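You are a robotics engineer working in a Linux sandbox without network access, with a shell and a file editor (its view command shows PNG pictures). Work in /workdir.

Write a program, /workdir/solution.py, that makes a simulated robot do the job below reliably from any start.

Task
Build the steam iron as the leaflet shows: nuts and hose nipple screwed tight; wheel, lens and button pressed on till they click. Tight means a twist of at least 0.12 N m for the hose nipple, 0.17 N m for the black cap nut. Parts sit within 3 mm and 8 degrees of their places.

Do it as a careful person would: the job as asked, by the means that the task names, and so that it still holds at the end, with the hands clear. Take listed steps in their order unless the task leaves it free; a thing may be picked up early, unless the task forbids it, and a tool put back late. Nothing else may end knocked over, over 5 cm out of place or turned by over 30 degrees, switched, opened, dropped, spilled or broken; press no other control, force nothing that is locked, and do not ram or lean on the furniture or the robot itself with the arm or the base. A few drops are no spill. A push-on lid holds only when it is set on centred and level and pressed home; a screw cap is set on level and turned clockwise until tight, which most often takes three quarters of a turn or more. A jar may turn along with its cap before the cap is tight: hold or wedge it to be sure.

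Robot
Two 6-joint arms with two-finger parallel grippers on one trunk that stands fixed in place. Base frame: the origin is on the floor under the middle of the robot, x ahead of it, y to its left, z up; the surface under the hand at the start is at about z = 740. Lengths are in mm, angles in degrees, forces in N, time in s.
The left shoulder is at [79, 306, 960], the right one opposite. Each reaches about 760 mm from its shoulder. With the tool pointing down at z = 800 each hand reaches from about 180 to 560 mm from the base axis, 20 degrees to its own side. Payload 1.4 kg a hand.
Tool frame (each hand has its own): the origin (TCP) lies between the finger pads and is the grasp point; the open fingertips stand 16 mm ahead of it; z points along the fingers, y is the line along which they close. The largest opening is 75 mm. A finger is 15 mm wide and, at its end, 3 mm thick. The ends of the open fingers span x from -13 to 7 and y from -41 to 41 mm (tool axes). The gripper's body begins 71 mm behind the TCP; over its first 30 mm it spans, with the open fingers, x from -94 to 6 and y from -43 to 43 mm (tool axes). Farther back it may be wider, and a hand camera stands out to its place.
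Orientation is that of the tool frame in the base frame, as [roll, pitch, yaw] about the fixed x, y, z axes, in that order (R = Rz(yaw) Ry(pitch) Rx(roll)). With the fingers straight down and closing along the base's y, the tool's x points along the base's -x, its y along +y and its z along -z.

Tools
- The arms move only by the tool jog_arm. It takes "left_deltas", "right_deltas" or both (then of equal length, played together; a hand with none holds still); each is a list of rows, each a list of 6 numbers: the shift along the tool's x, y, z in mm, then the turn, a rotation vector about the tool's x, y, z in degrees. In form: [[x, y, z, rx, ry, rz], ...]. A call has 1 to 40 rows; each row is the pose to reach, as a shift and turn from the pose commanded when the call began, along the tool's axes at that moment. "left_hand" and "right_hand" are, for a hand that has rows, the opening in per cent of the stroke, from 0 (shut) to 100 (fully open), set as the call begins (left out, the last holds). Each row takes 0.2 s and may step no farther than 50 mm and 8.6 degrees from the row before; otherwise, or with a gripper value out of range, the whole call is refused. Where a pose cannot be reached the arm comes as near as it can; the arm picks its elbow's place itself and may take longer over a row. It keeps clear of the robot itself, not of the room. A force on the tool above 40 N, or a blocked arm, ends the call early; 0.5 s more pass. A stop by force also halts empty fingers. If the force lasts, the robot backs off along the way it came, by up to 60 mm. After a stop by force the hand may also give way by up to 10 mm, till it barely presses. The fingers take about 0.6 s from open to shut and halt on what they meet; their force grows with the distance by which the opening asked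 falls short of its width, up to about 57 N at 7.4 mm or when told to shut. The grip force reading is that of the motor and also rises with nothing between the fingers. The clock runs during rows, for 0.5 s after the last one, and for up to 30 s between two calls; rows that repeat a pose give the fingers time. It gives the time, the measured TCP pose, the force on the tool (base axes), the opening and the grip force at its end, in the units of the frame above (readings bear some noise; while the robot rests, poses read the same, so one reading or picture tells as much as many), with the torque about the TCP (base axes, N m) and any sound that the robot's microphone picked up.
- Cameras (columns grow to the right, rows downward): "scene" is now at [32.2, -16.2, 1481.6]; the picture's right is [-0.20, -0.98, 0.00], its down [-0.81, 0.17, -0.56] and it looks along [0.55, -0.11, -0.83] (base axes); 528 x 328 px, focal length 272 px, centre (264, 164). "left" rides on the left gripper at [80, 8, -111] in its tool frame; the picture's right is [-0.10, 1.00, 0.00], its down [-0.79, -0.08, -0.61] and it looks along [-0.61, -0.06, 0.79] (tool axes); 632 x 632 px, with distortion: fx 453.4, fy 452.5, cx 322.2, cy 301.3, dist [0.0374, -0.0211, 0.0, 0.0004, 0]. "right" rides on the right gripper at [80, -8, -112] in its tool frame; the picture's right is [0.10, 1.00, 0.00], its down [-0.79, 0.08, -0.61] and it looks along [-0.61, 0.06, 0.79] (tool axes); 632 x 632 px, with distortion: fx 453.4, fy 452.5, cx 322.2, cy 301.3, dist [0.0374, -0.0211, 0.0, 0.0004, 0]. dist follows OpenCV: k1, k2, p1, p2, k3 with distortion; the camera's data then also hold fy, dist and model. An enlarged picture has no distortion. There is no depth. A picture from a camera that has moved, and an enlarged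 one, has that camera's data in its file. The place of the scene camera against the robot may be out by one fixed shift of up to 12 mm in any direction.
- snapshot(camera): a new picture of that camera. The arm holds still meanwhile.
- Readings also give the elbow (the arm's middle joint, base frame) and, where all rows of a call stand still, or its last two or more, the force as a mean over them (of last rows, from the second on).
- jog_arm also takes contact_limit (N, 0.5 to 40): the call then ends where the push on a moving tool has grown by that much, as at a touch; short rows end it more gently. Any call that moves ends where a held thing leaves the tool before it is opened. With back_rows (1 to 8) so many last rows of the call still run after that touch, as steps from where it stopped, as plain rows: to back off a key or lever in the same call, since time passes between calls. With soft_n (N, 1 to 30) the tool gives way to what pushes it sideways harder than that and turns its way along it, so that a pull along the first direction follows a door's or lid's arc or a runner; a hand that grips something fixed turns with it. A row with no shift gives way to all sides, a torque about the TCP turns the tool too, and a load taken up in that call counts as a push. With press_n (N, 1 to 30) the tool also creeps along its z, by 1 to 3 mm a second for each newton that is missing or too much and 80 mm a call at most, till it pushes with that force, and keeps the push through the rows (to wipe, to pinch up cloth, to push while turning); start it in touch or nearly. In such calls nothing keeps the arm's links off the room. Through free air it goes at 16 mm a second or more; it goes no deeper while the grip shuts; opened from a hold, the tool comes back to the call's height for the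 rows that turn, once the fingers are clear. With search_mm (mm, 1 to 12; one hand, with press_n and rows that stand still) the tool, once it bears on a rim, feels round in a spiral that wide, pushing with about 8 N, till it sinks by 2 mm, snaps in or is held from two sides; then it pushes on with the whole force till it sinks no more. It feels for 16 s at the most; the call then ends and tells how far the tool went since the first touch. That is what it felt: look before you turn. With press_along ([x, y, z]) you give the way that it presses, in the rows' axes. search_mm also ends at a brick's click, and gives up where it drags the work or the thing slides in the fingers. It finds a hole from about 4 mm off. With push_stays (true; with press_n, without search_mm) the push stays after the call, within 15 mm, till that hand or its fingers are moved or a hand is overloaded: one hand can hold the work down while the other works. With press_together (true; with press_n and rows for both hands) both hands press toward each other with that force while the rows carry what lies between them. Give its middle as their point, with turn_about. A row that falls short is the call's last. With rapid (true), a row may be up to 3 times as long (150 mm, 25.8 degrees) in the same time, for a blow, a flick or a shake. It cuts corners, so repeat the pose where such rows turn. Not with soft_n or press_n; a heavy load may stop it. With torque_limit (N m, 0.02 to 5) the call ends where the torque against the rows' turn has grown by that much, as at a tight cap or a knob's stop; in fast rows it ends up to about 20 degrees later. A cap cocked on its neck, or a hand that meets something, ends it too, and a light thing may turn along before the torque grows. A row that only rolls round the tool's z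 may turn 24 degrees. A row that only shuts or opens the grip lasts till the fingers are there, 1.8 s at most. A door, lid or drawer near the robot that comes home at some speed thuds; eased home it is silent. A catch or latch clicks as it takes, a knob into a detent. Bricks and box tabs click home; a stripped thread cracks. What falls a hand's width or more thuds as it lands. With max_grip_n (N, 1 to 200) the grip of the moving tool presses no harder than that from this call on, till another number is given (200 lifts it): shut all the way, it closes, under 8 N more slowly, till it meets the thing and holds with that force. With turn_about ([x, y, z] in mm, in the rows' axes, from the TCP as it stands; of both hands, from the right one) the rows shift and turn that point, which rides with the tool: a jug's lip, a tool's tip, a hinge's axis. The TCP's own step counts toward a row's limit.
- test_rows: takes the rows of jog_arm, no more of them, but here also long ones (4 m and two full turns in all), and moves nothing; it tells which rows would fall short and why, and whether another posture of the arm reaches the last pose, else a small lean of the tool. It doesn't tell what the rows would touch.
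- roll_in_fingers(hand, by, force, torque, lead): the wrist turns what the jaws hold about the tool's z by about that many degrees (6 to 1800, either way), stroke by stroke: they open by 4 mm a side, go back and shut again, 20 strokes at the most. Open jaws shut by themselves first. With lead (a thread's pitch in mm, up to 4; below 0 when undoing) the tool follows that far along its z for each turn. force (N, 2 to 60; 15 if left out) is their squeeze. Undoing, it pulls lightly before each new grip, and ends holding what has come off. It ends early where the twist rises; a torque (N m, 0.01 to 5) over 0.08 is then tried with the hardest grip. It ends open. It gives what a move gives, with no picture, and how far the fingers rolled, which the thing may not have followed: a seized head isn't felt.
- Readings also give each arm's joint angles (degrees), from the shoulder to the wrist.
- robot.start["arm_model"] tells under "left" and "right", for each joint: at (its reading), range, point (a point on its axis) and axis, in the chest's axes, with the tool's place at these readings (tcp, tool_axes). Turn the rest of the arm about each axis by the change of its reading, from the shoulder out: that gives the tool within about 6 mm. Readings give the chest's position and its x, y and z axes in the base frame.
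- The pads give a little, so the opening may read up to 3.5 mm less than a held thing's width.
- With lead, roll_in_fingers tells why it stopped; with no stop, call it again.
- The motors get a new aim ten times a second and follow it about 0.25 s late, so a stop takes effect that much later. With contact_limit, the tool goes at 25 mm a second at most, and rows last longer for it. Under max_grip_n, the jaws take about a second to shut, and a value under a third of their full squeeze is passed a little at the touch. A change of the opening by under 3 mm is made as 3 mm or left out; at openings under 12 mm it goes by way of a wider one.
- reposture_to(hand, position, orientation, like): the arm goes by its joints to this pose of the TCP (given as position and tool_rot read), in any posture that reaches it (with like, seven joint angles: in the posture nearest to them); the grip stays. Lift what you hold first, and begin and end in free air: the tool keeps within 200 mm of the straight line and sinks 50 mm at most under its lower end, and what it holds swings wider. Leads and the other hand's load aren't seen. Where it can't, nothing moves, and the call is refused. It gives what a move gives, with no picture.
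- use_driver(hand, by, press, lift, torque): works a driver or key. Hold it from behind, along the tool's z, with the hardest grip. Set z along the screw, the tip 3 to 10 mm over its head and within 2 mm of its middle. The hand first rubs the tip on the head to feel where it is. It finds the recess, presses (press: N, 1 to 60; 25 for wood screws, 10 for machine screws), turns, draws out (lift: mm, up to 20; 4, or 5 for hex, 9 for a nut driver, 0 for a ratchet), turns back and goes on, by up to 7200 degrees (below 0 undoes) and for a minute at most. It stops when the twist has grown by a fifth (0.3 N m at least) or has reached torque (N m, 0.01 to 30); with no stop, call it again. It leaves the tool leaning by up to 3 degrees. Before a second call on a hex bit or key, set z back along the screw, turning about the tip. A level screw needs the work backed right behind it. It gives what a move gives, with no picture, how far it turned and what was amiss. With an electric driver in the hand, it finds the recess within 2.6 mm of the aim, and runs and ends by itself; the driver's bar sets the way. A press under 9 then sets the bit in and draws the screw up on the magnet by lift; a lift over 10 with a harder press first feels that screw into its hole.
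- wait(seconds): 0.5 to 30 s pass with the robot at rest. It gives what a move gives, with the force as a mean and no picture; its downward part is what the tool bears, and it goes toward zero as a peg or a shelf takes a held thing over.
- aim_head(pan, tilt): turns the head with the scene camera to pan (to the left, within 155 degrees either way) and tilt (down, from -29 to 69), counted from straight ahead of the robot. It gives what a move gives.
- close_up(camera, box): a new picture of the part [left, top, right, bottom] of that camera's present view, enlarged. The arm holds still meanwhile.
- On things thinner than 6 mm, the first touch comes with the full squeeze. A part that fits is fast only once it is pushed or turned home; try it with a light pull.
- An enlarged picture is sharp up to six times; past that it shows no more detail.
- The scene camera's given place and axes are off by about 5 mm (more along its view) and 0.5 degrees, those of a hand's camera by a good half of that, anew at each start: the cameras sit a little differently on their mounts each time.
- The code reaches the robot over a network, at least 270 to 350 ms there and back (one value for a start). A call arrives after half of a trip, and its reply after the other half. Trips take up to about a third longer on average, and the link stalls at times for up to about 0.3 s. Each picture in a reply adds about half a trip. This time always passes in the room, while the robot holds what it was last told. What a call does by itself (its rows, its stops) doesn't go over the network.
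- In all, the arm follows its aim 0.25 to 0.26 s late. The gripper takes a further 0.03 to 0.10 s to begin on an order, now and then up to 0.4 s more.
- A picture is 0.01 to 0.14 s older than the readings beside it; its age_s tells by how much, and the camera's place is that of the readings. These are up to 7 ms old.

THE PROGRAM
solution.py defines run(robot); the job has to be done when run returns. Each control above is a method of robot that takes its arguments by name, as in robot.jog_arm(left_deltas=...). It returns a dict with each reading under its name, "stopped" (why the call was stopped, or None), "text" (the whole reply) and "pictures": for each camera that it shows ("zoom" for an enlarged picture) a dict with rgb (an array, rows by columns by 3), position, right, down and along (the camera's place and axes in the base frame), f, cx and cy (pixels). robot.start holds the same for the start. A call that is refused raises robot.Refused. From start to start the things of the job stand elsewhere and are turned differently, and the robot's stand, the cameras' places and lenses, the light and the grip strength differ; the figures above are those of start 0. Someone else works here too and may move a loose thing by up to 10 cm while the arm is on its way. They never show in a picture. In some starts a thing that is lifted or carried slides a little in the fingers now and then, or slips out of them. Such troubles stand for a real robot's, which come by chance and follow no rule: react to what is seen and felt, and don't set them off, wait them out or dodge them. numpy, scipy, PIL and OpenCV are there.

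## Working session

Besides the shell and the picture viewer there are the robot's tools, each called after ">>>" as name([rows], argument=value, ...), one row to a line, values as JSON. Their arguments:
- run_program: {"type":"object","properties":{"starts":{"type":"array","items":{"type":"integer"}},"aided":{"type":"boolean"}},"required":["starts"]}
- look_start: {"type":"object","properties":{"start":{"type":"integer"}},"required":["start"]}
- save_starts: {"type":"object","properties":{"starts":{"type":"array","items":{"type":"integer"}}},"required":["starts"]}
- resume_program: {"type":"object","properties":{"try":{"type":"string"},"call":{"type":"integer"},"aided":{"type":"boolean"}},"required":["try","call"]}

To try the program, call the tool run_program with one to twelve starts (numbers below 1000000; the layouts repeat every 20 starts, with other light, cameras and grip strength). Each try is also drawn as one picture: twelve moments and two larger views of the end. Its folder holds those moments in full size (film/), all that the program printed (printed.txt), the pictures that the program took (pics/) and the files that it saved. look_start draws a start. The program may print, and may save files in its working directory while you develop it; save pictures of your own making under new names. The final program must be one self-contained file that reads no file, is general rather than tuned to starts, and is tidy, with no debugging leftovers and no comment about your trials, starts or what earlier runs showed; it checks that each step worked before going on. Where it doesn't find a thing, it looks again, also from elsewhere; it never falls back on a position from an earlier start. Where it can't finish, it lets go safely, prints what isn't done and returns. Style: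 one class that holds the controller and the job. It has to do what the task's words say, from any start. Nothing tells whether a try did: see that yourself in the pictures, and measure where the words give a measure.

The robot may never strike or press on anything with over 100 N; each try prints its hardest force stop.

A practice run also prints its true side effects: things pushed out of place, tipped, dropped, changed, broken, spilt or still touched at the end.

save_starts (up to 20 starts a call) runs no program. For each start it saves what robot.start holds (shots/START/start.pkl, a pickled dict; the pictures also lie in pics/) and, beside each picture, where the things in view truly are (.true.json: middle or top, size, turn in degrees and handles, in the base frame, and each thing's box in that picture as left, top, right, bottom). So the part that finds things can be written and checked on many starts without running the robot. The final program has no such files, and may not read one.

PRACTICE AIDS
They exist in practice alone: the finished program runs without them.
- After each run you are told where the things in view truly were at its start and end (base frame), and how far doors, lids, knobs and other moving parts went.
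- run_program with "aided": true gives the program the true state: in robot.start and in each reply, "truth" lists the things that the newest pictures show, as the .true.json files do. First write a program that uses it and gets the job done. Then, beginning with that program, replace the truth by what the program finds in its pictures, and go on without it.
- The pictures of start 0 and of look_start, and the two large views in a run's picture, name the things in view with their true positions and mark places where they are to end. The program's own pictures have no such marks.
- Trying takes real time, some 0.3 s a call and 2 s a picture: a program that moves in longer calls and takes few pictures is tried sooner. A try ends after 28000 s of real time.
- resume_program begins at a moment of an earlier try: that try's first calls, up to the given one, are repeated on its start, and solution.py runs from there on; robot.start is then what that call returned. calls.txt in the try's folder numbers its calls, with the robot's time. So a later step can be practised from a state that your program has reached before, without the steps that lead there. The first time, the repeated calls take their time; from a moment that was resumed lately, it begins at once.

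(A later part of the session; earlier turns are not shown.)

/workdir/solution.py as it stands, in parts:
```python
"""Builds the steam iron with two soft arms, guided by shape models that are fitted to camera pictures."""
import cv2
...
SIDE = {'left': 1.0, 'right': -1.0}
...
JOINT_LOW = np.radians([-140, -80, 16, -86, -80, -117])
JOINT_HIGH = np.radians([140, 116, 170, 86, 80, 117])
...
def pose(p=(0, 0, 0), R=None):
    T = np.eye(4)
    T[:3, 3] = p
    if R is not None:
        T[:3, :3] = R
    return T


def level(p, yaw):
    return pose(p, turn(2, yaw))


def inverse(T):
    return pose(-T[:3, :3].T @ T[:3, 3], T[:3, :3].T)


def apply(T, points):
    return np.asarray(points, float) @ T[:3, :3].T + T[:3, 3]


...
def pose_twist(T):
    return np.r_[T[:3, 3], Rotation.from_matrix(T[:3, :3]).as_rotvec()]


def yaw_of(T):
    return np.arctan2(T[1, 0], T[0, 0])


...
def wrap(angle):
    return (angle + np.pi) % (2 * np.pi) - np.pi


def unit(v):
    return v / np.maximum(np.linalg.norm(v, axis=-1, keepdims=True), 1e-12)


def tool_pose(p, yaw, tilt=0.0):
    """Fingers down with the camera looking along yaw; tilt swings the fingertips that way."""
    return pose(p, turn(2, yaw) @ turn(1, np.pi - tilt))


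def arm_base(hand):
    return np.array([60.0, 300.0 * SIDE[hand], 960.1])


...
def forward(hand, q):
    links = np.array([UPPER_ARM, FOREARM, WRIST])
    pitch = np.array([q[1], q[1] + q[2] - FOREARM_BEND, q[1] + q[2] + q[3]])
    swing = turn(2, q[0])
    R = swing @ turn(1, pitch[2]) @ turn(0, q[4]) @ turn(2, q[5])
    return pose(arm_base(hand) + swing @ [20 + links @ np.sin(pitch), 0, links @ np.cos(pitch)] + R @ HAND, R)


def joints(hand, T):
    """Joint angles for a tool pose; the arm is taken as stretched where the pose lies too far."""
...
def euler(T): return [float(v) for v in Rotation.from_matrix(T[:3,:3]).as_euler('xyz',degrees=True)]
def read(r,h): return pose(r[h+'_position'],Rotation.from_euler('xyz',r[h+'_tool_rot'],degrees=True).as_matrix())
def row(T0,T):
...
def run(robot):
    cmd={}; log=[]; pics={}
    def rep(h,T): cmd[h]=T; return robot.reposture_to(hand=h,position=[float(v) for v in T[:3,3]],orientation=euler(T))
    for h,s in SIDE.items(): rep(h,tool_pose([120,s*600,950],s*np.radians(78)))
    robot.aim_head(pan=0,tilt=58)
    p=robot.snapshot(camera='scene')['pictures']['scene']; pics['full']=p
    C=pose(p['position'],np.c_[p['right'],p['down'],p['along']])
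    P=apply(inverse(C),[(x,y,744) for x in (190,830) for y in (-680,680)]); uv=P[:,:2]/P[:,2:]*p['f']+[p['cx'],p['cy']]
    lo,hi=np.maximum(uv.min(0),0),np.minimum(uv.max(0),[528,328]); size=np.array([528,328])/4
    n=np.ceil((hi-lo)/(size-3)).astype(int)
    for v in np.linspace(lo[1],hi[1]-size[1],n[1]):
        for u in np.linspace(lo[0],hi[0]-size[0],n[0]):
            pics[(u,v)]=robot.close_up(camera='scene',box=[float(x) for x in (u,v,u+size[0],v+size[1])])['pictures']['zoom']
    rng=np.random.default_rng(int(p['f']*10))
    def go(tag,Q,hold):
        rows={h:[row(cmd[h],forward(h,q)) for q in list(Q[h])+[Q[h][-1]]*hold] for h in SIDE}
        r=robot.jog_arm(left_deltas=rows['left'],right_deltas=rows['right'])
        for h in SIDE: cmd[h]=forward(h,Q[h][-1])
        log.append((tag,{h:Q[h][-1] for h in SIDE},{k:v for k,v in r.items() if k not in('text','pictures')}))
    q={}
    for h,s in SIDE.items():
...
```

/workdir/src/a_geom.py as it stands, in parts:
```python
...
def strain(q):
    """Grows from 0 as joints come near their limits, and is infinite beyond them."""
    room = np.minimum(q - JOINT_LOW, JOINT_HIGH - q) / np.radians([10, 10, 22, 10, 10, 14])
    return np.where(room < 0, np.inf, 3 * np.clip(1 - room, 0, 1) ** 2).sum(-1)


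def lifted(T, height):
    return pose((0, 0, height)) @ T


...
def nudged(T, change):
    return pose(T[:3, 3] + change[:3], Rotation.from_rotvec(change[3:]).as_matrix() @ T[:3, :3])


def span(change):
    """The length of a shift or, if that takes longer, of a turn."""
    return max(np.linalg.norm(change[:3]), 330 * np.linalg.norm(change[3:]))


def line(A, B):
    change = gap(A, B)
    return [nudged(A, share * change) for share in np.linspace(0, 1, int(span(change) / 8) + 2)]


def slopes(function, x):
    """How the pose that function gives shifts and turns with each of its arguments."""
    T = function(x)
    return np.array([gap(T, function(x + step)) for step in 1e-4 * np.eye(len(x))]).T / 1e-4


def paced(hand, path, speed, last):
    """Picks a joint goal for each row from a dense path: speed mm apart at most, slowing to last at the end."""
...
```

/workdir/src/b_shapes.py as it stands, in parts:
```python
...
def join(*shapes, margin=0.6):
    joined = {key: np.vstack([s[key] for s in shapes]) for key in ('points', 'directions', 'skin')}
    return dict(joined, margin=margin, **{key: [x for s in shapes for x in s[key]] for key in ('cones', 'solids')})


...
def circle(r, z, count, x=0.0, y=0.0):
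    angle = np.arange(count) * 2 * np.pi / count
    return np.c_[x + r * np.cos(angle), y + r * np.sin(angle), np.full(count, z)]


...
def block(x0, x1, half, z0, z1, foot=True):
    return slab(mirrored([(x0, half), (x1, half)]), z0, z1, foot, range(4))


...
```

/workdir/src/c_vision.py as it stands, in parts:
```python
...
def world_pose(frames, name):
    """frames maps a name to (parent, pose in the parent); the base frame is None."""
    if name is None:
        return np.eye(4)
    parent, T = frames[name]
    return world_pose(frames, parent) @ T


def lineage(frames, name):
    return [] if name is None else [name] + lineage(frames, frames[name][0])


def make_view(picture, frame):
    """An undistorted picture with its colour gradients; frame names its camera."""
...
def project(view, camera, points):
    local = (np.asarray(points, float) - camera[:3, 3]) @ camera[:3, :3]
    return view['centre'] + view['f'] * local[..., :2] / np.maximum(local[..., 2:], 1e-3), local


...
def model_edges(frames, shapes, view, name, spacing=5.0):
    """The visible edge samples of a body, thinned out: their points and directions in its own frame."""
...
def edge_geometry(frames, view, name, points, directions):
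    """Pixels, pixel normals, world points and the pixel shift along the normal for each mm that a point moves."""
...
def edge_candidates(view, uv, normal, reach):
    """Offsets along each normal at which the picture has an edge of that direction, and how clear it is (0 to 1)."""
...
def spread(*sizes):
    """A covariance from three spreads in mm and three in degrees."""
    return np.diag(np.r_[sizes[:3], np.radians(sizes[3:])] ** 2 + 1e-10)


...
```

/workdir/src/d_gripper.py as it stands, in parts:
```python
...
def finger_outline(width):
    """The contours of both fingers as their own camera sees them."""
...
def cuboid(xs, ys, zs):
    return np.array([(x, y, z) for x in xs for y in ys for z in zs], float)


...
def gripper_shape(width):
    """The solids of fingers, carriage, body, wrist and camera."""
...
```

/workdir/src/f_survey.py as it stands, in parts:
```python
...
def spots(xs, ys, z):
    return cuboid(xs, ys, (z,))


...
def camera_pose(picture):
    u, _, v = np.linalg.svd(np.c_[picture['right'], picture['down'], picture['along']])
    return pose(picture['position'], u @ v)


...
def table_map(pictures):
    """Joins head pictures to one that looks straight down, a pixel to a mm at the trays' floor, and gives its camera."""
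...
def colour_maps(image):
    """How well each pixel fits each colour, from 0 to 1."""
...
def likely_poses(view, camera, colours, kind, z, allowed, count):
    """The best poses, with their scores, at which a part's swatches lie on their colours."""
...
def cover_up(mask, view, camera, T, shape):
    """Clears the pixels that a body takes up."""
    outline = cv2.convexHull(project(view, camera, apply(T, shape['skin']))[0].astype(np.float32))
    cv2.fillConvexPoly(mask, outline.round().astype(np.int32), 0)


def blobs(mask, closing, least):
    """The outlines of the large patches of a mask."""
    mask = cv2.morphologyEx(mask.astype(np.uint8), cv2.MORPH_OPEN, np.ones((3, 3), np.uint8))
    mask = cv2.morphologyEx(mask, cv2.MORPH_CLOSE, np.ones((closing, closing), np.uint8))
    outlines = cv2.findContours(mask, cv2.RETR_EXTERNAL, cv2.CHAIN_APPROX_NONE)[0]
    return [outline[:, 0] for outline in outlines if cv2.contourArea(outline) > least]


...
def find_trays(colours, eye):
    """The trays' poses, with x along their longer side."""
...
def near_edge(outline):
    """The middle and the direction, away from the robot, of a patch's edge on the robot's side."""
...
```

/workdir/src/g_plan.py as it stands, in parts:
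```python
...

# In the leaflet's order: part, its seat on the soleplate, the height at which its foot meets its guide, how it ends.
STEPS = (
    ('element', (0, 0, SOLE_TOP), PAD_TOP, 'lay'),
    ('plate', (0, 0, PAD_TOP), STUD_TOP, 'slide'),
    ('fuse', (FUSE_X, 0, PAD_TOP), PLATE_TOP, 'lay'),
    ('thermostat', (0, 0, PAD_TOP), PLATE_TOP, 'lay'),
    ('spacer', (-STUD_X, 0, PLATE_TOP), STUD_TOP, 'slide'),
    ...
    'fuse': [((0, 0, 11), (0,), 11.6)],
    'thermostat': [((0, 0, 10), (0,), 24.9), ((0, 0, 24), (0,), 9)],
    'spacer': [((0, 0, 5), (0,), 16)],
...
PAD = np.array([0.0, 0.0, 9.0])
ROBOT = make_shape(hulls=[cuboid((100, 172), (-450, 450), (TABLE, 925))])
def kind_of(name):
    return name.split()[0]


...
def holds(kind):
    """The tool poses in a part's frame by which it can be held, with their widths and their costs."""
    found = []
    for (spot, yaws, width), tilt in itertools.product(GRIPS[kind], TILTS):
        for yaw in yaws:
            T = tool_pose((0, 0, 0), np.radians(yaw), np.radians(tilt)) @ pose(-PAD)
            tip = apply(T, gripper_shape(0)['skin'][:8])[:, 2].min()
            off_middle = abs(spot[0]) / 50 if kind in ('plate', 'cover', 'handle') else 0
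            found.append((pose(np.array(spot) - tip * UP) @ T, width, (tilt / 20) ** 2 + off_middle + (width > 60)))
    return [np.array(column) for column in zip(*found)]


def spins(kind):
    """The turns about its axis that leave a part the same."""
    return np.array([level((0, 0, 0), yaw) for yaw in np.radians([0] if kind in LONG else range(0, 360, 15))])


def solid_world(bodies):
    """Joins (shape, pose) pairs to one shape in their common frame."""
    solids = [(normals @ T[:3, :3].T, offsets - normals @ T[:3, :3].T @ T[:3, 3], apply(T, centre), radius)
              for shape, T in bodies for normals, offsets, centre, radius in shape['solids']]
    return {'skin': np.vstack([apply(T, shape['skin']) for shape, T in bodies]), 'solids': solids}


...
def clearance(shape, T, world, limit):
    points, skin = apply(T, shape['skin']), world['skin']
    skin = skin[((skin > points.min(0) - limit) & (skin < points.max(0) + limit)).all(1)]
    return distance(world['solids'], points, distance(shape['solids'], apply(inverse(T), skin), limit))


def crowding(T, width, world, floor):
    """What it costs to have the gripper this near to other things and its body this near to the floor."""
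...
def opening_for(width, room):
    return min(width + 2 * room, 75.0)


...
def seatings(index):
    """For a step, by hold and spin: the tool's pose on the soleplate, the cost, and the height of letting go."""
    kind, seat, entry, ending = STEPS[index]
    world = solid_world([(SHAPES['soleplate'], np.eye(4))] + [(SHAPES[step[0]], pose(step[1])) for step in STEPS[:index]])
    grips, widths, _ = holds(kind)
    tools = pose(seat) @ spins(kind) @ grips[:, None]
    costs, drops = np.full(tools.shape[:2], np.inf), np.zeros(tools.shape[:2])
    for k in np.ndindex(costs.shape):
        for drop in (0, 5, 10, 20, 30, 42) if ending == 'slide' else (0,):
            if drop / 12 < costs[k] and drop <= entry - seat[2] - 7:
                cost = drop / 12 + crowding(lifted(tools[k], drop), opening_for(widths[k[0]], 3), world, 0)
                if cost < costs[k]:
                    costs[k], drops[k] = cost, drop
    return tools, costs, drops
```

```bash
cd /workdir && python3 - <<'EOF'
p='src/g_plan.py'; s=open(p).read()
s=s.replace("if drop / 12 < costs[k] and drop <= entry - seat[2] - 7:","if drop / 12 < costs[k] and drop <= max(entry - seat[2] - 7, 0):")
s=s.replace("'thermostat': [((0, 0, 10), (0,), 24.9), ((0, 0, 24), (0,), 9)],","'thermostat': [((0, 0, 26), (0,), 9), ((0, 0, 38), (0,), 6)],")
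s=s.replace("(tilt / 20) ** 2 + off_middle + (width > 60)","(tilt / 20) ** 2 + off_middle + (not 8 < width < 60)")
open(p,'w').write(s)
EOF
cat > src/h_robot.py <<'EOF'


# ----------------------------------------------------------------------------- the controller and the job

IRON = 'soleplate'
CLEAR = STUD_TOP + 18
# For each joint: half the width of its friction band, and how far it hangs off its command.
FRICTION = np.radians([[0.47, 0], [1.17, -0.22], [0.83, -0.17], [0.73, 0], [0.78, 0], [0.70, 0]])
# The readings' error: a pose that holds only nearby, offsets of the joints, and a shift of the whole arm.
NEARBY = spread(1.2, 1.2, 1.2, 0.35, 0.35, 0.35)
ERROR = block_diag(NEARBY, np.radians(1.6) ** 2 * np.eye(6), np.diag([100.0, 100.0, 9.0]))


class IronBuilder:
    def __init__(self, robot):
        self.robot, self.reading = robot, robot.start
        self.command = {hand: self.read(hand) for hand in SIDE}
        self.error = {hand: np.zeros(len(ERROR)) for hand in SIDE}
        self.error_doubt = {hand: ERROR.copy() for hand in SIDE}
        self.friction = {hand: FRICTION.copy() for hand in SIDE}
        self.friction_doubt = {hand: np.tile(np.radians(0.18) ** 2 * np.eye(2), (6, 1, 1)) for hand in SIDE}
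        self.frames, self.shapes, self.doubts = {}, {}, {}
        self.fixtures, self.edge, self.overview = [], None, None
        self.parked, self.done = set(), 0

    # ------------------------------------------------------------------------- the arms

    def call(self, tool, **arguments):
        reply = getattr(self.robot, tool)(**arguments)
        if 'left_position' in reply:
            self.reading = reply
        return reply

    def read(self, hand):
        R = Rotation.from_euler('xyz', self.reading[hand + '_tool_rot'], degrees=True)
        return pose(self.reading[hand + '_position'], R.as_matrix())

    def angles(self, hand):
        return joints(hand, self.read(hand))

    def width(self, hand):
        return self.reading[hand + '_gripper_width']

    def tool(self, hand, error=None):
        """Where the tool truly is, as far as the readings' error is known."""
        error = self.error[hand] if error is None else error
        return pose(error[12:]) @ nudged(forward(hand, self.angles(hand) + error[6:12]), error[:6])

    def aim(self, hand, T):
        """What the joints read when the tool is truly at T."""
        error, T = self.error[hand], np.array(T)
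        T[..., :3, 3] -= error[:3] + error[12:]
        T[..., :3, :3] = Rotation.from_rotvec(-error[3:6]).as_matrix() @ T[..., :3, :3]
        return joints(hand, T) - error[6:12]

    def effort(self, hand, T):
        return strain(self.aim(hand, T))

    def reposture(self, hand, T):
        angles = Rotation.from_matrix(T[:3, :3]).as_euler('xyz', degrees=True)
        self.call('reposture_to', hand=hand, position=T[:3, 3].tolist(), orientation=angles.tolist())
        self.command[hand] = T

    def resync(self, hand):
        """Makes the command known again after a call that chose its own end."""
        self.reposture(hand, forward(hand, self.angles(hand) + self.friction[hand][:, 1]))

    def jog(self, hand, poses, opening=None, **options):
        """Commands these poses, a row each, and gives the last reply."""
        rows, last = [], self.command[hand]
        for T in poses:
            change = gap(last, T)
            rows += [nudged(last, share * change) for share in np.linspace(0, 1, int(span(change) / 48) + 2)[1:]]
            last = T
        if opening is not None:
            options[hand + '_hand'] = float(np.clip(opening / 0.75, 0, 100))
        for first in range(0, len(rows), 40):
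            twists = [pose_twist(inverse(self.command[hand]) @ T) for T in rows[first:first + 40]]
            options[hand + '_deltas'] = [np.r_[t[:3], np.degrees(t[3:])].round(3).tolist() for t in twists]
            reply = self.call('jog_arm', **options)
            self.command[hand] = rows[first + len(twists) - 1]
            if reply['stopped']:
                self.resync(hand)
                break
        self.parked.discard(hand)
        return reply

    def drive(self, hand, goals, opening=None, learn=True, **options):
        """Takes the joints through their goals, leading each by its friction band."""
        band, hang = self.friction[hand].T
        start = self.angles(hand)
        reached, sense, commands = start, np.zeros(6), []
        for goal in goals:
            driven = np.abs(goal - reached) > np.where((goal - reached) * sense > 0, 0, np.radians(0.12))
            sense = np.where(driven, np.sign(goal - reached), sense)
            reached = np.where(driven, goal, reached)
            commands.append(forward(hand, reached + sense * band + hang))
        reply = self.jog(hand, commands + commands[-1:], opening, **options)
        if learn and not reply['stopped']:
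            lag = joints(hand, self.command[hand]) - self.angles(hand)
            for k in np.flatnonzero(np.abs(reached - goals[max(len(goals) - 4, 0)] if len(goals) > 3 else reached - start) > np.radians(0.5)):
                sight, doubt = np.array([sense[k], 1.0]), self.friction_doubt[hand][k]
                gain = doubt @ sight / (sight @ doubt @ sight + np.radians(0.15) ** 2)
                self.friction[hand][k] += gain * np.clip(lag[k] - sight @ self.friction[hand][k], -0.01, 0.01)
                doubt += np.diag(np.radians([0.02, 0.04]) ** 2) - np.outer(gain, sight @ doubt)
        return reply

    def follow(self, hand, *legs, speed=42.0, last=1.5, opening=None, **options):
        """Runs along legs of true poses and slows down between them."""
        goals = []
        for leg in legs:
            path = self.aim(hand, leg)
            goals += paced(hand, path.clip(JOINT_LOW - 0.03, JOINT_HIGH + 0.03), speed, last if leg is legs[-1] else 8.0)
        reply = self.drive(hand, goals, opening, **options)
        if reply['stopped']:
            raise RuntimeError('the %s arm was stopped: %s' % (hand, reply['stopped']))
        return reply

    def move(self, hand, goal, **options):
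        return self.follow(hand, line(self.tool(hand), goal), **options)

    def miss(self, hand, goal, point, long=False):
        """The weighted error of a point that rides with the tool, and how the joints change it."""
        weights = np.array([1, 1, 0.3, 25, 25, 48 if long else 6])
        wanted, q = self.aim(hand, goal), self.angles(hand)
        J = weights[:, None] * slopes(lambda angles: forward(hand, angles) @ pose(point), q)
        return J @ (wanted - q), J

    def settle(self, hand, goal, tolerance, point=(0, 0, 0), long=False):
        """Corrects what friction left over, with those joints that do it best."""
        for _ in range(6):
            miss, J = self.miss(hand, goal, point, long)
            if np.linalg.norm(miss) < tolerance:
                return
            scatter = (J ** 2).sum(0) * np.radians([0.1, 0.13, 0.13, 0.1, 0.1, 0.1]) ** 2
            best = (np.inf, None)
            for chosen in map(np.array, itertools.product((False, True), repeat=6)):
                step = np.zeros(6)
                step[chosen] = np.linalg.lstsq(J[:, chosen], miss, rcond=None)[0]
                cost = ((miss - J @ step) ** 2).sum() + scatter[chosen].sum() + 100 * step @ step
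                if chosen.any() and cost < best[0]:
                    best = (cost, step)
            wanted, step = self.angles(hand) + best[1], best[1]
            run_up = np.where(np.abs(step) < np.radians(0.55), -np.sign(step) * np.radians(0.6), -step)
            self.drive(hand, [wanted + share * run_up for share in (1, 1, 0.6, 0.3, 0)][int(np.allclose(run_up, -step)) * 2:])

    def carried(self, hand):
        return [name for name in self.shapes if self.frames[name][0] == hand]

    def aloft(self, hand, T, height):
        """T raised to a height, and drawn in as far as the arm needs for it."""
        T = lifted(T, max(height - T[2, 3], 0))
        inward = pose(-4 * unit((T[:3, 3] - arm_base(hand)) * [1, 1, 0]))
        for _ in range(60):
            if self.aim(hand, T)[2] > JOINT_LOW[2]:
                break
            T = inward @ T
        return T

    def travel(self, hand, goal, opening=None):
        """Goes up, over everything and down to the goal."""
        for other in set(SIDE) - self.parked - {hand}:
            self.park(other)
        self.follow(hand, *self.route(hand, goal), opening=opening)
        self.error[hand][:6] = self.error_doubt[hand][:6] = self.error_doubt[hand][:, :6] = 0
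        self.error_doubt[hand][:6, :6] = NEARBY

    def route(self, hand, goal):
        bulk = np.vstack([gripper_shape(75)['skin']]
                         + [apply(self.frames[name][1], self.shapes[name]['skin']) for name in self.carried(hand)])
        start = self.tool(hand)
        height = TABLE + CLEAR - min((bulk @ T[2, :3]).min() for T in (start, goal))
        up, down = ([self.aloft(hand, T, z) for z in np.linspace(T[2, 3], max(height, T[2, 3]), 20)] for T in (start, goal))
        over = [self.aloft(hand, forward(hand, q), height)
                for q in np.linspace(joints(hand, up[-1]), joints(hand, down[-1]), 40)]
        return [leg for leg in (up, over, down[::-1]) if leg is over or span(gap(leg[0], leg[-1])) > 1]

    def park(self, hand):
        """Takes an arm out of the other's way and out of the head camera's view."""
        self.follow(hand, *self.route(hand, tool_pose((130, 590 * SIDE[hand], 950), np.radians(70) * SIDE[hand])), last=8.0)
        self.parked.add(hand)

    def set_fingers(self, hand, opening):
        self.jog(hand, [self.command[hand]], opening)

    # ------------------------------------------------------------------------- the eyes

    def where(self, name):
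        return world_pose(self.frames, name)

    def add(self, name, parent, T, doubt):
        self.frames[name], self.shapes[name], self.doubts[name] = (parent, T), SHAPES[kind_of(name)], doubt

    def forget(self, name):
        del self.frames[name], self.shapes[name], self.doubts[name]

    def loose(self):
        return [name for name in self.shapes if self.frames[name][0] is None and name != IRON]

    def assembly(self):
        return [name for name in self.shapes if IRON in lineage(self.frames, name)]

    def world(self, without=()):
        """Everything that stands on the table, as one shape."""
        return solid_world(self.fixtures + [(shape, self.where(name)) for name, shape in self.shapes.items()
                                            if name not in without and self.frames[name][0] not in SIDE])

    def find_mount(self, hand):
        """Places a hand's camera on its tool by the fingers that it sees."""
        picture, camera = self.robot.start['pictures'][hand], hand + ' camera'
        frames = {hand: (None, np.eye(4)), camera: (hand, inverse(self.read(hand)) @ camera_pose(picture))}
        view = make_view(picture, camera)
        frames, support, _ = fit(frames, {hand: finger_outline(self.width(hand))}, [(view, hand)],
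                                 {camera: spread(3, 3, 3, 0.3, 0.3, 0.3)}, [(view, [hand], 40, (0,))])
        self.frames.update(frames)

    def enlarge(self, camera, view, point, zoom):
        """A close-up about a point, from the camera that took view."""
        size = np.array(view['image'].shape[1::-1])
        corner = (project(view, self.where(view['frame']), point)[0] - size / zoom / 2).clip(0, size - size / zoom)
        reply = self.call('close_up', camera=camera, box=np.r_[corner, corner + size / zoom].round(1).tolist())
        return make_view(reply['pictures']['zoom'], view['frame'])

    def in_view(self, view, name):
        uv, local = project(view, self.where(view['frame']), apply(self.where(name), self.shapes[name]['skin']))
        inside = (uv > 0).all(1) & (uv < view['image'].shape[1::-1]).all(1) & (local[:, 2] > 40) & (local[:, 2] < 1000)
        return inside.mean() > 0.1

    def look(self, hand, wanted=(), spot=None, zoom=3.0):
        """Fits the hand and all that it sees to new pictures; a spot is also seen enlarged, from hand and head.

        Gives for each body how much of its outline was found.
        """
        T, error, doubt = self.tool(hand), self.error[hand], self.error_doubt[hand]
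        doubt[:6, :6] += NEARBY / 12
        G = block_diag(T[:3, :3].T, T[:3, :3].T) @ slopes(lambda e: self.tool(hand, e), error)
        self.frames[hand], prior = (None, T), G @ doubt @ G.T
        wide = make_view(self.call('snapshot', camera=hand)['pictures'][hand], hand + ' camera')
        views = [wide] + ([] if spot is None else [self.enlarge(hand, wide, spot, zoom), self.enlarge('scene', self.overview, spot, 6)])
        sights = [(view, name) for view in views for name in self.shapes if self.in_view(view, name)]
        names = [name for view, name in sights if view is wide]
        standing = [name for name in names if hand not in lineage(self.frames, name)]
        unsure = np.sqrt(np.trace(prior[:3, :3]) + 150 ** 2 * np.trace(prior[3:, 3:]))
        searches = [(wide, standing, np.clip(5 * unsure, 14, 90), np.radians([0] if unsure < 6 else [-3, -1.5, 0, 1.5, 3]))]
        searches += [(wide, [name], self.search_reach(name, 3.0), (0,)) for name in wanted if name in names]
        searches += [(view, [name for seen_in, name in sights if seen_in is view and hand not in lineage(self.frames, name)],
                      self.search_reach('head', 2.0), (0,)) for view in views[2:]]
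        moving = {frame for view, name in sights for frame in lineage(self.frames, name) + [view['frame']]}
        free = {hand: prior, **{name: self.doubts[name] for name in sorted(moving) if name in self.doubts}}
        shapes = {**self.shapes, hand: gripper_shape(round(self.width(hand)))}
        frames, support, doubts = fit(self.frames, shapes, sights, free, searches)
        seen = {name: share if count > 8 else 0.0 for (view, name), (share, count) in zip(sights, support) if view is wide}
        self.note(hand, frames, shapes, sights, support)
        if max(seen.values(), default=0) > 0.45 and all(seen.get(name, 0) > 0.4 for name in wanted):
            self.frames = frames
            gain = doubt @ G.T @ np.linalg.inv(prior)
            doubt -= gain @ (prior - doubts.pop(hand)) @ gain.T
            for _ in range(3):
                error += gain @ pose_twist(inverse(self.tool(hand)) @ frames[hand][1])
            for name, left in doubts.items():
                self.doubts[name] = left + self.drift(name)
        return seen

    def note(self, *arguments):
        pass

    def search_reach(self, name, scale):
        return np.clip(2.5 * scale * np.sqrt(np.trace(self.doubts[name][:3, :3])), 8, 60)

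    def drift(self, name):
        """How far a frame may get from where it was seen, by the next look."""
        if name == 'head':
            return spread(0.6, 0.6, 0.6, 0.05, 0.05, 0.05)
        if self.frames[name][0] is None:
            return spread(0.6, 0.6, 0, 0, 0, 0.3 if kind_of(name) in LONG else 0)
        return spread(0.15, 0.15, 0.15, 0.15, 0.15, 0.15)

    def table_pictures(self):
        """Enlarged head pictures that cover the table within the arms' reach."""
        for hand in set(SIDE) - self.parked:
            self.park(hand)
        self.call('aim_head', pan=0, tilt=58)
        picture = self.call('snapshot', camera='scene')['pictures']['scene']
        self.overview, size = make_view(picture, 'head'), np.array(picture['rgb'].shape[1::-1])
        if 'head' not in self.frames:
            self.frames['head'], self.doubts['head'] = (None, camera_pose(picture)), spread(7, 7, 7, 0.5, 0.5, 0.5)
        uv = project(self.overview, camera_pose(picture), spots((190, 850), (-680, 680), TRAY_FLOOR))[0]
        low, high, tile = uv.min(0).clip(0), uv.max(0).clip(None, size), size / 4
        counts = np.ceil((high - low) / (tile - 3)).astype(int)
        corners = itertools.product(*(np.linspace(a, b, n) for a, b, n in zip(low, high - tile, counts)))
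        return [self.call('close_up', camera='scene', box=np.r_[corner, corner + tile].round(1).tolist())['pictures']['zoom']
                for corner in corners]

    def survey(self):
        """Finds the table's edge, the trays, the leaflet, the iron and the parts that are still to be fitted."""
        picture, camera = table_map(self.table_pictures())
        view = make_view(picture, 'map')
        colours = colour_maps(view['image'])
        bench = max(blobs(colours['ground'] > 0.5, 9, 0), key=cv2.contourArea)
        free = cv2.fillConvexPoly(np.zeros(view['image'].shape[:2], np.uint8), cv2.convexHull(bench), 1)
        self.edge = near_edge(bench)
        self.fixtures = [(ROBOT, np.eye(4))] + [(TRAY, T) for T in find_trays(colours, camera[:3, 3])]
        paper = (np.maximum(colours['white'], colours['steel']) > 0.5) & (free > 0)
        for outline in sorted((b for b in blobs(paper, 15, 8000) if b[:, 1].min() < 100), key=len)[-1:]:
            self.fixtures.append((LEAFLET, near_edge(outline)))
            cv2.fillPoly(free, [outline], 0)
        for name in self.loose():
            self.forget(name)
        needed = [IRON] + [step[0] for step in STEPS[self.done:]]
        for kind in filter(needed.count, SWATCHES):
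            found = []
            z = {IRON: TABLE, 'washer': TRAY_FLOOR + 8}.get(kind, TRAY_FLOOR)
            for score, T in likely_poses(view, camera, colours, kind, z, free > 0, needed.count(kind) + 2):
                long = kind in LONG
                frames, support, _ = fit({'map': (None, camera), kind: (None, T)}, {kind: SHAPES[kind]}, [(view, kind)],
                                         {kind: spread(6, 6, 0, 0, 0, 4 * long)},
                                         [(view, [kind], 16 if long else 8, np.radians([-6, -3, 0, 3, 6] if long else [0]))])
                found.append((score * support[0][0], frames[kind][1]))
            for k, (score, T) in enumerate(sorted(found, key=lambda f: -f[0])[:needed.count(kind)]):
                if score > 0.3:
                    cover_up(free, view, camera, T, SHAPES[kind])
                    self.add_loose(kind if kind == IRON else '%s %d' % (kind, self.done + k), T, colours, view, camera)

    def add_loose(self, name, T, colours, view, camera):
        in_tray = any(shape is TRAY and (np.abs(apply(inverse(place), T[:3, 3])[:2]) < (160, 133)).all()
                      for shape, place in self.fixtures)
        if not in_tray:
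            T = pose((T[:3, 3] - camera[:3, 3]) * (TABLE - T[2, 3]) / (T[2, 3] - camera[2, 3])) @ T
        self.add(name, None, T, spread(3, 3, 0.1, 0.05, 0.05, 2 * (kind_of(name) in LONG)))
        if kind_of(name) == 'washer' and in_tray:
            tray = min((place for shape, place in self.fixtures if shape is TRAY), key=lambda place: span(gap(place, T)[:3]))
            self.fixtures.append((RIB, level(T[:3, 3], yaw_of(tray))))

    # ------------------------------------------------------------------------- choosing the way

    def takings(self, name, T):
        """By hold and spin: the tool's poses for gripping a part that stands at T, and the costs."""
        grips, widths, costs = holds(kind_of(name))
        tools = T @ spins(kind_of(name)) @ grips[:, None]
        world = solid_world([(self.world([name]), np.eye(4)), (self.shapes[name], T)])
        efforts = {hand: self.effort(hand, tools) + self.effort(hand, lifted(tools, 25)) for hand in SIDE}
        room = np.full(tools.shape[:2], np.inf)
        for k in zip(*np.nonzero(np.isfinite(np.minimum(*efforts.values())))):
            room[k] = costs[k[0]] + crowding(tools[k], opening_for(widths[k[0]], 7), world, TRAY_FLOOR)
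        return tools, {hand: room + efforts[hand] for hand in SIDE}

    def puttings(self, index, iron):
        """By hand, pose of the iron, hold and spin: the cost of putting a step's part on."""
        tools, costs, drops = seatings(index)
        able = np.isfinite(costs)
        low = iron[:, None] @ tools[able]
        high = lifted(low, STUD_TOP + 12 - STEPS[index][1][2])
        body = np.einsum('...j,kj->...k', low[..., 0, :], np.c_[cuboid((-94, 108), (-40, 40), (-110,)), np.ones(4)]).min(-1)
        result = {hand: np.full((len(iron), *costs.shape), np.inf) for hand in SIDE}
        for hand in SIDE:
            result[hand][:, able] = np.where(body > 180, costs[able], np.inf) + self.effort(hand, low) + self.effort(hand, high)
        return result

    def part_for(self, index):
        names = [name for name in self.loose() if kind_of(name) == STEPS[index][0]]
        if not names:
            raise RuntimeError('no %s was found' % STEPS[index][0])
        return min(names, key=lambda name: self.where(name)[0, 3])

    def choose_station(self):
        """The place of the iron at which the remaining steps are done with the least strain."""
        now, world = self.where(IRON), self.world(self.assembly())
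        places = [self.edge @ level((x, y - self.edge[1, 3], 0), np.radians(yaw))
                  for x in range(55, 240, 20) for y in range(-240, 241, 20) for yaw in range(-180, 180, 15)]
        places = np.array([now] + [T for T in places if apply(inverse(self.edge) @ T, SHAPES[IRON]['skin'])[:, 0].min() > -8
                                   and clearance(SHAPES[IRON], T, world, 15) >= 15])
        total = np.array([(T is not now) + 0.3 * abs(wrap(yaw_of(T) - yaw_of(now))) for T in places])
        total[0] = 0
        for index in range(self.done, len(STEPS)):
            name = self.part_for(index)
            taking, putting = self.takings(name, self.where(name))[1], self.puttings(index, places)
            direct = [(taking[hand].min(1) + putting[hand].min(2)).min(1) for hand in SIDE]
            staged = [8 + (holds(kind_of(name))[2] + putting[hand].min(2)).min(1) for hand in SIDE]
            total += np.min(direct + staged, 0).clip(None, 60)
        return places[total.argmin()]

    def choose_way(self, name, index):
        """The cost, hand, hold and spins for taking a part straight to its seat."""
        tools, taking = self.takings(name, self.where(name))
        putting = self.puttings(index, self.where(IRON)[None])
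        ways = []
        for hand in SIDE:
            total = taking[hand].min(1) + putting[hand][0].min(1)
            hold = total.argmin()
            ways.append((total[hold], hand, hold, taking[hand][hold].argmin(), putting[hand][0, hold].argmin()))
        return min(ways)

    # ------------------------------------------------------------------------- handling

    def take(self, hand, name, hold, spin):
        """Grips a part that stands on the table or in a tray."""
        kind = kind_of(name)
        grip, width = holds(kind)[0][hold], holds(kind)[1][hold]
        self.frames[name] = (None, self.where(name) @ spins(kind)[spin])
        rise = self.shapes[name]['skin'][:, 2].max() + 32 - grip[2, 3]

        def above():
            T = self.where(name) @ grip
            return self.aloft(hand, T, T[2, 3] + rise)

        self.travel(hand, above(), opening_for(width, 7))
        for _ in range(3):
            if self.look(hand, [name]).get(name, 0) < 0.4:
                raise RuntimeError('the %s is not where it was' % kind)
            if span(gap(self.tool(hand), above())) < 14:
                break
            self.move(hand, above())
        goal = self.where(name) @ grip
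        path = [self.aloft(hand, goal, z) for z in goal[2, 3] + np.linspace(rise - 8, 0, 12)]
        self.follow(hand, line(self.tool(hand), path[0]), path, speed=14.0)
        self.settle(hand, goal, 1.6, PAD)
        if self.tool(hand)[2, 3] > goal[2, 3] + 5:
            raise RuntimeError('the fingers did not get down to the %s' % kind)
        self.set_fingers(hand, 0)
        if not max(width - 5, 1.5) < self.width(hand) < width + 2.5:
            raise RuntimeError('the %s was missed' % kind)
        slid = (inverse(goal) @ self.tool(hand))[:3, 3] * [1, 0, 1]
        self.add(name, hand, inverse(grip @ pose(slid)), carried_doubt(grip, spread(1.3, 0.3, 1.3, 0.8, 2, 0.8)))

    def let_go(self, hand, name, parent, doubt):
        """Opens the fingers a little and leaves a part standing."""
        self.frames[hand] = (None, self.tool(hand))
        self.add(name, parent, inverse(self.where(parent)) @ self.where(name), doubt)
        self.set_fingers(hand, opening_for(self.width(hand) + 1, 3.5))

    def rise(self, hand, height):
        T = self.tool(hand)
        self.follow(hand, [self.aloft(hand, T, z) for z in np.linspace(T[2, 3], height, 20)], speed=25.0, last=5.0)

    def shift_iron(self, goal):
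        """Lifts the iron by a stud and sets it down at the goal, in as many goes as the arms need."""
        grips, widths, _ = holds(IRON)
        for _ in range(5):
            now = self.where(IRON)
            if span(gap(now, goal)) < 18:
                return
            taking, world, ways = self.takings(IRON, now)[1], self.world(self.assembly()), []
            swing = wrap(yaw_of(goal) - yaw_of(now))
            for share, turning in itertools.product((1, 0.75, 0.5, 0.3), (swing, swing - np.copysign(2 * np.pi, swing))):
                path = np.array([level(now[:3, 3] + s * (goal - now)[:3, 3], yaw_of(now) + s * turning)
                                 for s in np.linspace(0, share, 25)])
                lift = 22 if min(clearance(SHAPES[IRON], lifted(T, 15), world, 8) for T in path) >= 8 else 75
                for hand in SIDE:
                    efforts = self.effort(hand, lifted(path, lift)[:, None] @ grips)
                    costs = taking[hand][:, 0] + efforts.max(0) + 14 * (1 - share) + abs(turning) + lift / 25
                    if clearance(SHAPES[IRON], path[-1], world, 8) >= 8:
                        ways.append((costs.min(), hand, costs.argmin(), lift, path))
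            cost, hand, hold, lift, path = min(ways, key=lambda way: way[0])
            if not np.isfinite(cost):
                return
            self.take(hand, IRON, hold, 0)
            start, tools = self.tool(hand), path @ grips[hold]
            self.follow(hand, line(start, lifted(tools[0], lift)), lifted(tools, lift), speed=25.0, last=8.0, learn=False)
            self.look(hand)
            self.move(hand, lifted(tools[-1], -2), speed=6.0, learn=False)
            self.set_fingers(hand, 40)
            self.add(IRON, None, path[-1], spread(6, 6, 0, 0, 0, 5))
            self.rise(hand, TABLE + CLEAR + 20)
            self.find_iron(hand)

    def find_iron(self, hand):
        if self.look(hand, [IRON]).get(IRON, 0) < 0.4:
            raise RuntimeError('the iron is not where it was')

    def mount(self, hand, name, index, hold, spin):
        """Brings a held part over its seat, lines it up by sight and puts it on."""
        kind, seat, entry, ending = STEPS[index]
        place, drop, long = pose(seat) @ spins(kind)[spin], seatings(index)[2][hold, spin], kind in LONG

        def at(height):
            return self.where(IRON) @ lifted(place, height - seat[2]) @ inverse(self.frames[name][1])

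        def mouth():
            return apply(self.frames[name][1], (0, 0, STUD_TOP - entry if kind == 'cover' else 0))

        self.travel(hand, at(CLEAR))
        if min(self.look(hand, [IRON, name]).get(body, 0) for body in (IRON, name)) < 0.4:
            raise RuntimeError('the iron or the %s is not where it was' % kind)
        if entry < STUD_TOP - 10:
            self.move(hand, at(STUD_TOP + 6))
            self.settle(hand, at(STUD_TOP + 6), 1.5, mouth(), long)
        for attempt in range(5):
            self.move(hand, at(entry + 6), speed=14.0)
            self.settle(hand, at(entry + 6), 0.5, mouth(), long)
            self.look(hand, [], apply(self.tool(hand), mouth()), 1.8 if long else 3.0)
            off = np.linalg.norm(self.miss(hand, at(entry + 6), mouth(), long)[0])
            self.log('hover', kind, off)
            if off < 0.8:
                break
        depth = max(entry - 6, seat[2] - 1)
        self.move(hand, at(depth), speed=3.0, learn=False)
        self.log('entered', kind, gap(at(depth), self.tool(hand)), self.reading[hand + '_ft_force'])
        if self.tool(hand)[2, 3] > at(depth)[2, 3] + 3 or ending != 'slide' and ending != 'lay':
            down = self.command[hand][2, :3] * -1
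            reply = self.call('jog_arm', **{hand + '_deltas': [[0] * 6] * 4}, press_n=27 if ending == 'press' else 8, search_mm=3, press_along=down.tolist())
            self.log('search', reply['text'], gap(at(seat[2]), self.tool(hand)))
            if ending == 'screw':
                reply = self.call('roll_in_fingers', hand=hand, by=1080, force=25, torque=0.25, lead=1.0)
                self.log('roll', reply['text'], gap(at(seat[2]), self.tool(hand)))
            self.resync(hand)
            self.log('resync', gap(at(seat[2]), self.tool(hand)))
        if ending in ('slide', 'lay'):
            self.move(hand, at(seat[2] + drop - 0.5), speed=10.0, learn=False)
        self.log('seated', kind, gap(at(seat[2] + drop), self.tool(hand)), self.reading[hand + '_ft_force'])
        self.let_go(hand, name, IRON, spread(0.6, 0.6, 1.5, 1.5, 1.5, 1.0 * long))
        self.frames[name] = (IRON, place)
        self.rise(hand, TABLE + CLEAR + 25)
        seen = self.look(hand, [IRON, name])
        self.log('check', kind, seen.get(name), gap(place, self.frames[name][1]))

    def log(self, *words):
        pass

    def build(self):
        for hand in SIDE:
            self.find_mount(hand)
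        self.survey()
        self.shift_iron(self.choose_station())
        while self.done < len(STEPS):
            name = self.part_for(self.done)
            cost, hand, hold, spin, seat_spin = self.choose_way(name, self.done)
            self.log('way', name, cost, hand, hold, spin, seat_spin)
            if not np.isfinite(cost):
                raise RuntimeError('the %s is out of reach' % kind_of(name))
            self.take(hand, name, hold, spin)
            self.mount(hand, name, self.done, hold, seat_spin)
            self.done += 1
        for hand in set(SIDE) - self.parked:
            self.park(hand)


def run(robot):
    IronBuilder(robot).build()
EOF
cat >> src/g_plan.py <<'EOF'


def carried_doubt(grip, doubt):
    """A covariance about the pads, in the tool's axes, as one of the part that is held by this grip."""
    R, p = grip[:3, :3], apply(grip, PAD)
    move = np.block([[R, np.cross(p, R.T).T], [np.zeros((3, 3)), R]])
    return move @ doubt @ move.T
EOF
cat > src/z_dev.py <<'EOF'


# ---- development only
import pickle, time, traceback
np.set_printoptions(precision=2, suppress=True, linewidth=220)


class Dev(IronBuilder):
    count = 0
    calls = 0

    def __init__(self, robot):
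        self.file = open('log.txt', 'w')
        super().__init__(robot)

    def log(self, *words):
        def show(w):
            if isinstance(w, np.ndarray) and w.shape == (6,):
                return str(np.r_[w[:3], np.degrees(w[3:])])
            return '%.2f' % w if isinstance(w, float) else str(w)
        print('%6.1f c%d' % (self.reading['clock'], self.calls), *map(show, words), file=self.file, flush=True)

    def call(self, tool, **arguments):
        reply = super().call(tool, **arguments)
        self.calls += 1
        if 'left_position' in reply:
            text = [l for l in reply['text'].split('\n') if not l.startswith(('left_', 'right_', 'clock', 'chest', 'head pan'))]
            if text and TALK:
                self.log('   text', tool, ' | '.join(text)[:400])
        return reply

    def drive(self, hand, goals, *a, **k):
        reply = super().drive(hand, goals, *a, **k)
        self.log('   drive', hand, len(goals), 'left deg', np.degrees(goals[-1] - self.angles(hand)).round(2).tolist(),
                 'mm', gap(self.read(hand), forward(hand, goals[-1]))[:3], 'F', list(map(float, self.reading[hand + '_ft_force'])), 'w', self.width(hand))
        return reply

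    def note(self, hand, frames, shapes, sights, support):
        self.count += 1
        views = list({id(v): v for v, _ in sights}.values())
        tiles = []
        for view in views:
            im = np.ascontiguousarray((255 * (view['image'].clip(0, 255) / 255) ** 0.7).astype('u1'))
            for v, name in sights:
                if v is view:
                    edges = model_edges(frames, shapes, view, name)
                    if len(edges[0]):
                        uv, normal, _, _ = edge_geometry(frames, view, name, *edges)
                        o, c = edge_candidates(view, uv, normal, 3)
                        for (u, w), ok in zip(uv, ((np.abs(o) < 1.5) * c).max(1) > 0.05):
                            cv2.circle(im, (int(u * 16), int(w * 16)), 13, (0, 255, 0) if ok else (255, 0, 255), -1, cv2.LINE_AA, 4)
            tiles.append(np.pad(im, ((0, 632 - im.shape[0]), (0, 0), (0, 0))) if im.shape[0] < 632 else im[:632])
        if tiles:
            cv2.imwrite('look%03d.jpg' % self.count, np.hstack(tiles)[..., ::-1], [1, 85])
        self.log('  look %d' % self.count, hand, 'hand moved', gap(self.frames[hand][1], frames[hand][1]),
                 ' '.join('%s%d:%.2f/%d' % (n[:4], [id(x) for x in views].index(id(v)), s, c) for (v, n), (s, c) in zip(sights, support) if c > 8))
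        for name in self.carried(hand):
            self.log('     load moved', gap(frames[hand][1] @ self.frames[name][1], world_pose(frames, name)))

    def choose_station(self):
        t = time.time()
        T = super().choose_station()
        now = self.where(IRON)
        self.log('station', now[:2, 3], np.degrees(yaw_of(now)), '->', T[:2, 3], np.degrees(yaw_of(T)), 'edge', self.edge[0, 3], time.time() - t)
        return T

    def part_for(self, index):
        if index == self.done and getattr(self, 'saved', None) != self.calls:
            self.saved = self.calls
            state = {k: v for k, v in self.__dict__.items() if k not in ('robot', 'file', 'shapes', 'fixtures', 'overview', 'reading')}
            state['names'] = list(self.shapes)
            state['fix'] = [([ROBOT, TRAY, LEAFLET, RIB].index(s) if 0 else [id(x) for x in (ROBOT, TRAY, LEAFLET, RIB)].index(id(s)), T) for s, T in self.fixtures]
            state['over'] = {k: self.overview[k] for k in ('f', 'centre', 'frame')}
            pickle.dump(state, open('state_%02d_c%d.pkl' % (index, self.calls), 'wb'))
            if index >= STOP_AT:
                raise RuntimeError('stop')
        return super().part_for(index)


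TALK, STOP_AT = True, 99


def run(robot):
    job = Dev(robot)
    try:
        job.build()
    except Exception as trouble:
        job.log(traceback.format_exc())
        print('FAILED at step', job.done, repr(trouble)[:150])
EOF
cat > mk.sh <<'EOF'
#!/bin/bash
# ./mk.sh -> dev build ; ./mk.sh final -> clean build
cd /workdir
if [ "$1" = final ]; then cat src/[a-y]_*.py > solution.py; else cat src/[a-z]_*.py > solution.py; [ -n "$1" ] && echo "$1" >> solution.py; fi
python3 -c "import ast;ast.parse(open('solution.py').read())" && wc -l solution.py
EOF
chmod +x mk.sh; ./mk.sh
cat > dev/offline.py <<'EOF'
# offline planner check on the saved survey maps
import sys,pickle,glob,time; sys.path.insert(0,'/workdir')
import os; os.chdir('/tmp')
import solution as S, numpy as np
class R: pass
for f in sorted(glob.glob('/workdir/runs/007_start*/data.pkl')):
    s=int(f.split('start')[1].split('/')[0]); pics,_=pickle.load(open(f,'rb'))
    if len(sys.argv)>1 and str(s) not in sys.argv[1:]: continue
    r=R(); r.start=pickle.load(open(f'/workdir/shots/{s}/start.pkl','rb')); j=S.IronBuilder(r)
    j.table_pictures=lambda:[p for k,p in pics.items() if k!='full']
    t=time.time(); j.survey(); t1=time.time(); T=j.choose_station(); n=j.where('soleplate')
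    print(s,len(j.shapes),'edge',j.edge[0,3].round(),n[:2,3].round(),np.degrees(S.yaw_of(n)).round(),'->',T[:2,3].round(),np.degrees(S.yaw_of(T)).round(),'t %.1f %.1f'%(t1-t,time.time()-t1))
    j.frames['soleplate']=(None,T); out=[]
    for i,st in enumerate(S.STEPS):
        name=j.part_for(i); c,h,hold,sp,ss=j.choose_way(name,i); G=S.holds(st[0])[0][hold]
        out.append('%s:%.1f%s%d/%d'%(st[0][:4],c,h[0].upper(),round(np.degrees(np.arcsin(-G[2,0]*-1))),S.seatings(i)[2][hold,ss])); j.forget(name)
    print('   ',' '.join(out))
EOF
python3 dev/offline.py
```

```text
1514 solution.py
0 19 edge 314.0 [ 513. -137.] -157.0 -> [369. -60.] -90.0 t 3.0 12.3
    elem:infL0/0 plat:2.9L-13/30 fuse:1.1L13/0 ther:5.3L-46/0 spac:0.6L13/0 spac:1.9L13/5 cove:infL0/20 whee:0.7L-13/0 lens:0.7L0/0 nipp:0.0R0/0 post:0.0R0/0 post:0.0R0/0 hand:0.4R0/0 wash:1.1R0/5 wash:1.1R0/5 nut:0.1L0/0 nut:1.5L-24/0 butt:0.8L0/0
10 19 edge 270.0 [411.  87.] -161.0 -> [385.  80.] -150.0 t 2.7 8.4
    elem:1.5L0/0 plat:2.9L-13/30 fuse:0.7L0/0 ther:5.6L-46/0 spac:0.5L13/0 spac:0.5L13/0 cove:5.0R-24/10 whee:0.9L-13/0 lens:0.7L0/0 nipp:0.1R0/0 post:1.4L-24/0 post:0.0L0/0 hand:0.9R-13/0 wash:3.0R-24/5 wash:1.6R-13/5 nut:0.1L0/0 nut:0.1L0/0 butt:0.8L0/0
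13 19 edge 315.0 [494.  38.] 5.0 -> [370.   0.] -90.0 t 2.4 7.8
    elem:infL0/0 plat:2.9L-13/30 fuse:0.7L0/0 ther:9.2L-57/0 spac:0.6L13/0 spac:0.8L13/5 cove:infL0/20 whee:0.7L-13/0 lens:0.7L0/0 nipp:0.1R0/0 post:0.4R13/0 post:0.0R0/0 hand:0.4R-13/0 wash:1.6R-13/5 wash:1.1R0/5 nut:0.1L0/0 nut:0.4L-13/0 butt:0.8L0/0
15 19 edge 190.0 [361. -35.] -65.0 -> [286.  20.] -90.0 t 2.3 10.0
    elem:1.3L0/0 plat:2.9L-13/30 fuse:0.7L0/0 ther:1.1L0/0 spac:0.6L13/0 spac:0.8L13/5 cove:2.2R-13/5 whee:0.7L-13/0 lens:0.7L0/0 nipp:0.0R0/0 post:0.0R0/0 post:0.0R0/0 hand:0.0R0/0 wash:2.0R0/5 wash:1.3R0/5 nut:0.4L0/0 nut:0.3L0/0 butt:0.8L0/0
17 19 edge 225.0 [446.  33.] -70.0 -> [300.  20.] -105.0 t 2.8 10.9
    elem:1.4L0/0 plat:2.9L-13/30 fuse:0.7L0/0 ther:1.1L0/0 spac:0.5L13/0 spac:0.8L13/5 cove:2.2R-13/5 whee:0.7L-13/0 lens:0.7L0/0 nipp:0.0R0/0 post:0.3R0/0 post:0.0R0/0 hand:0.0R0/0 wash:1.7R-13/5 wash:1.1R0/5 nut:0.1L0/0 nut:0.1L0/0 butt:0.8L0/0
2 19 edge 273.0 [470. 139.] -44.0 -> [368.  99.] -135.0 t 3.3 9.9
    elem:1.8L13/0 plat:2.9L-13/30 fuse:0.7L0/0 ther:5.3L-46/0 spac:0.5L13/0 spac:0.5L13/0 cove:3.6R-24/10 whee:0.9L-13/0 lens:0.7L0/0 nipp:0.0R0/0 post:0.5L13/0 post:0.0L0/0 hand:0.9R-13/0 wash:3.6R-24/5 wash:1.6R-13/5 nut:0.1L0/0 nut:0.1L0/0 butt:0.8L0/0
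4 19 edge 215.0 [468. 112.] -31.0 -> [330.  20.] 45.0 t 2.8 11.7
    elem:1.4L0/0 plat:2.9L-13/30 fuse:0.7L0/0 ther:4.3L-35/0 spac:0.5L13/0 spac:0.5L13/0 cove:2.2R-13/5 whee:0.7L-13/0 lens:0.7L0/0 nipp:0.7R13/0 post:0.0R0/0 post:0.0L0/0 hand:1.1R0/0 wash:1.1R0/5 wash:1.7R-13/5 nut:0.1L0/0 nut:0.1L0/0 butt:0.8L0/0
6 19 edge 373.0 [ 586. -109.] -138.0 -> [427. -20.] -75.0 t 2.2 9.8
    elem:infL0/0 plat:3.4L-13/30 fuse:6.4L13/0 ther:infL0/0 spac:0.8L13/0 spac:3.9L-24/30 cove:infL0/20 whee:0.9L-13/0 lens:0.7L0/0 nipp:2.4R13/0 post:0.5R-13/0 post:0.2R0/0 hand:3.0R-13/0 wash:1.8R-13/5 wash:1.2R0/5 nut:0.1L0/0 nut:1.5L-24/0 butt:1.2L13/0
8 19 edge 226.0 [480.   7.] 18.0 -> [321.  -1.] 60.0 t 2.4 7.8
    elem:3.6L13/0 plat:2.9L-13/30 fuse:0.7L0/0 ther:2.5L-24/0 spac:0.6L13/0 spac:0.5L13/0 cove:2.2R-13/5 whee:0.9L-13/0 lens:0.8L0/0 nipp:0.3R0/0 post:0.0R0/0 post:0.3R0/0 hand:0.0R0/0 wash:1.1R0/5 wash:1.6R-13/5 nut:0.1L0/0 nut:0.1L0/0 butt:0.8L0/0
```

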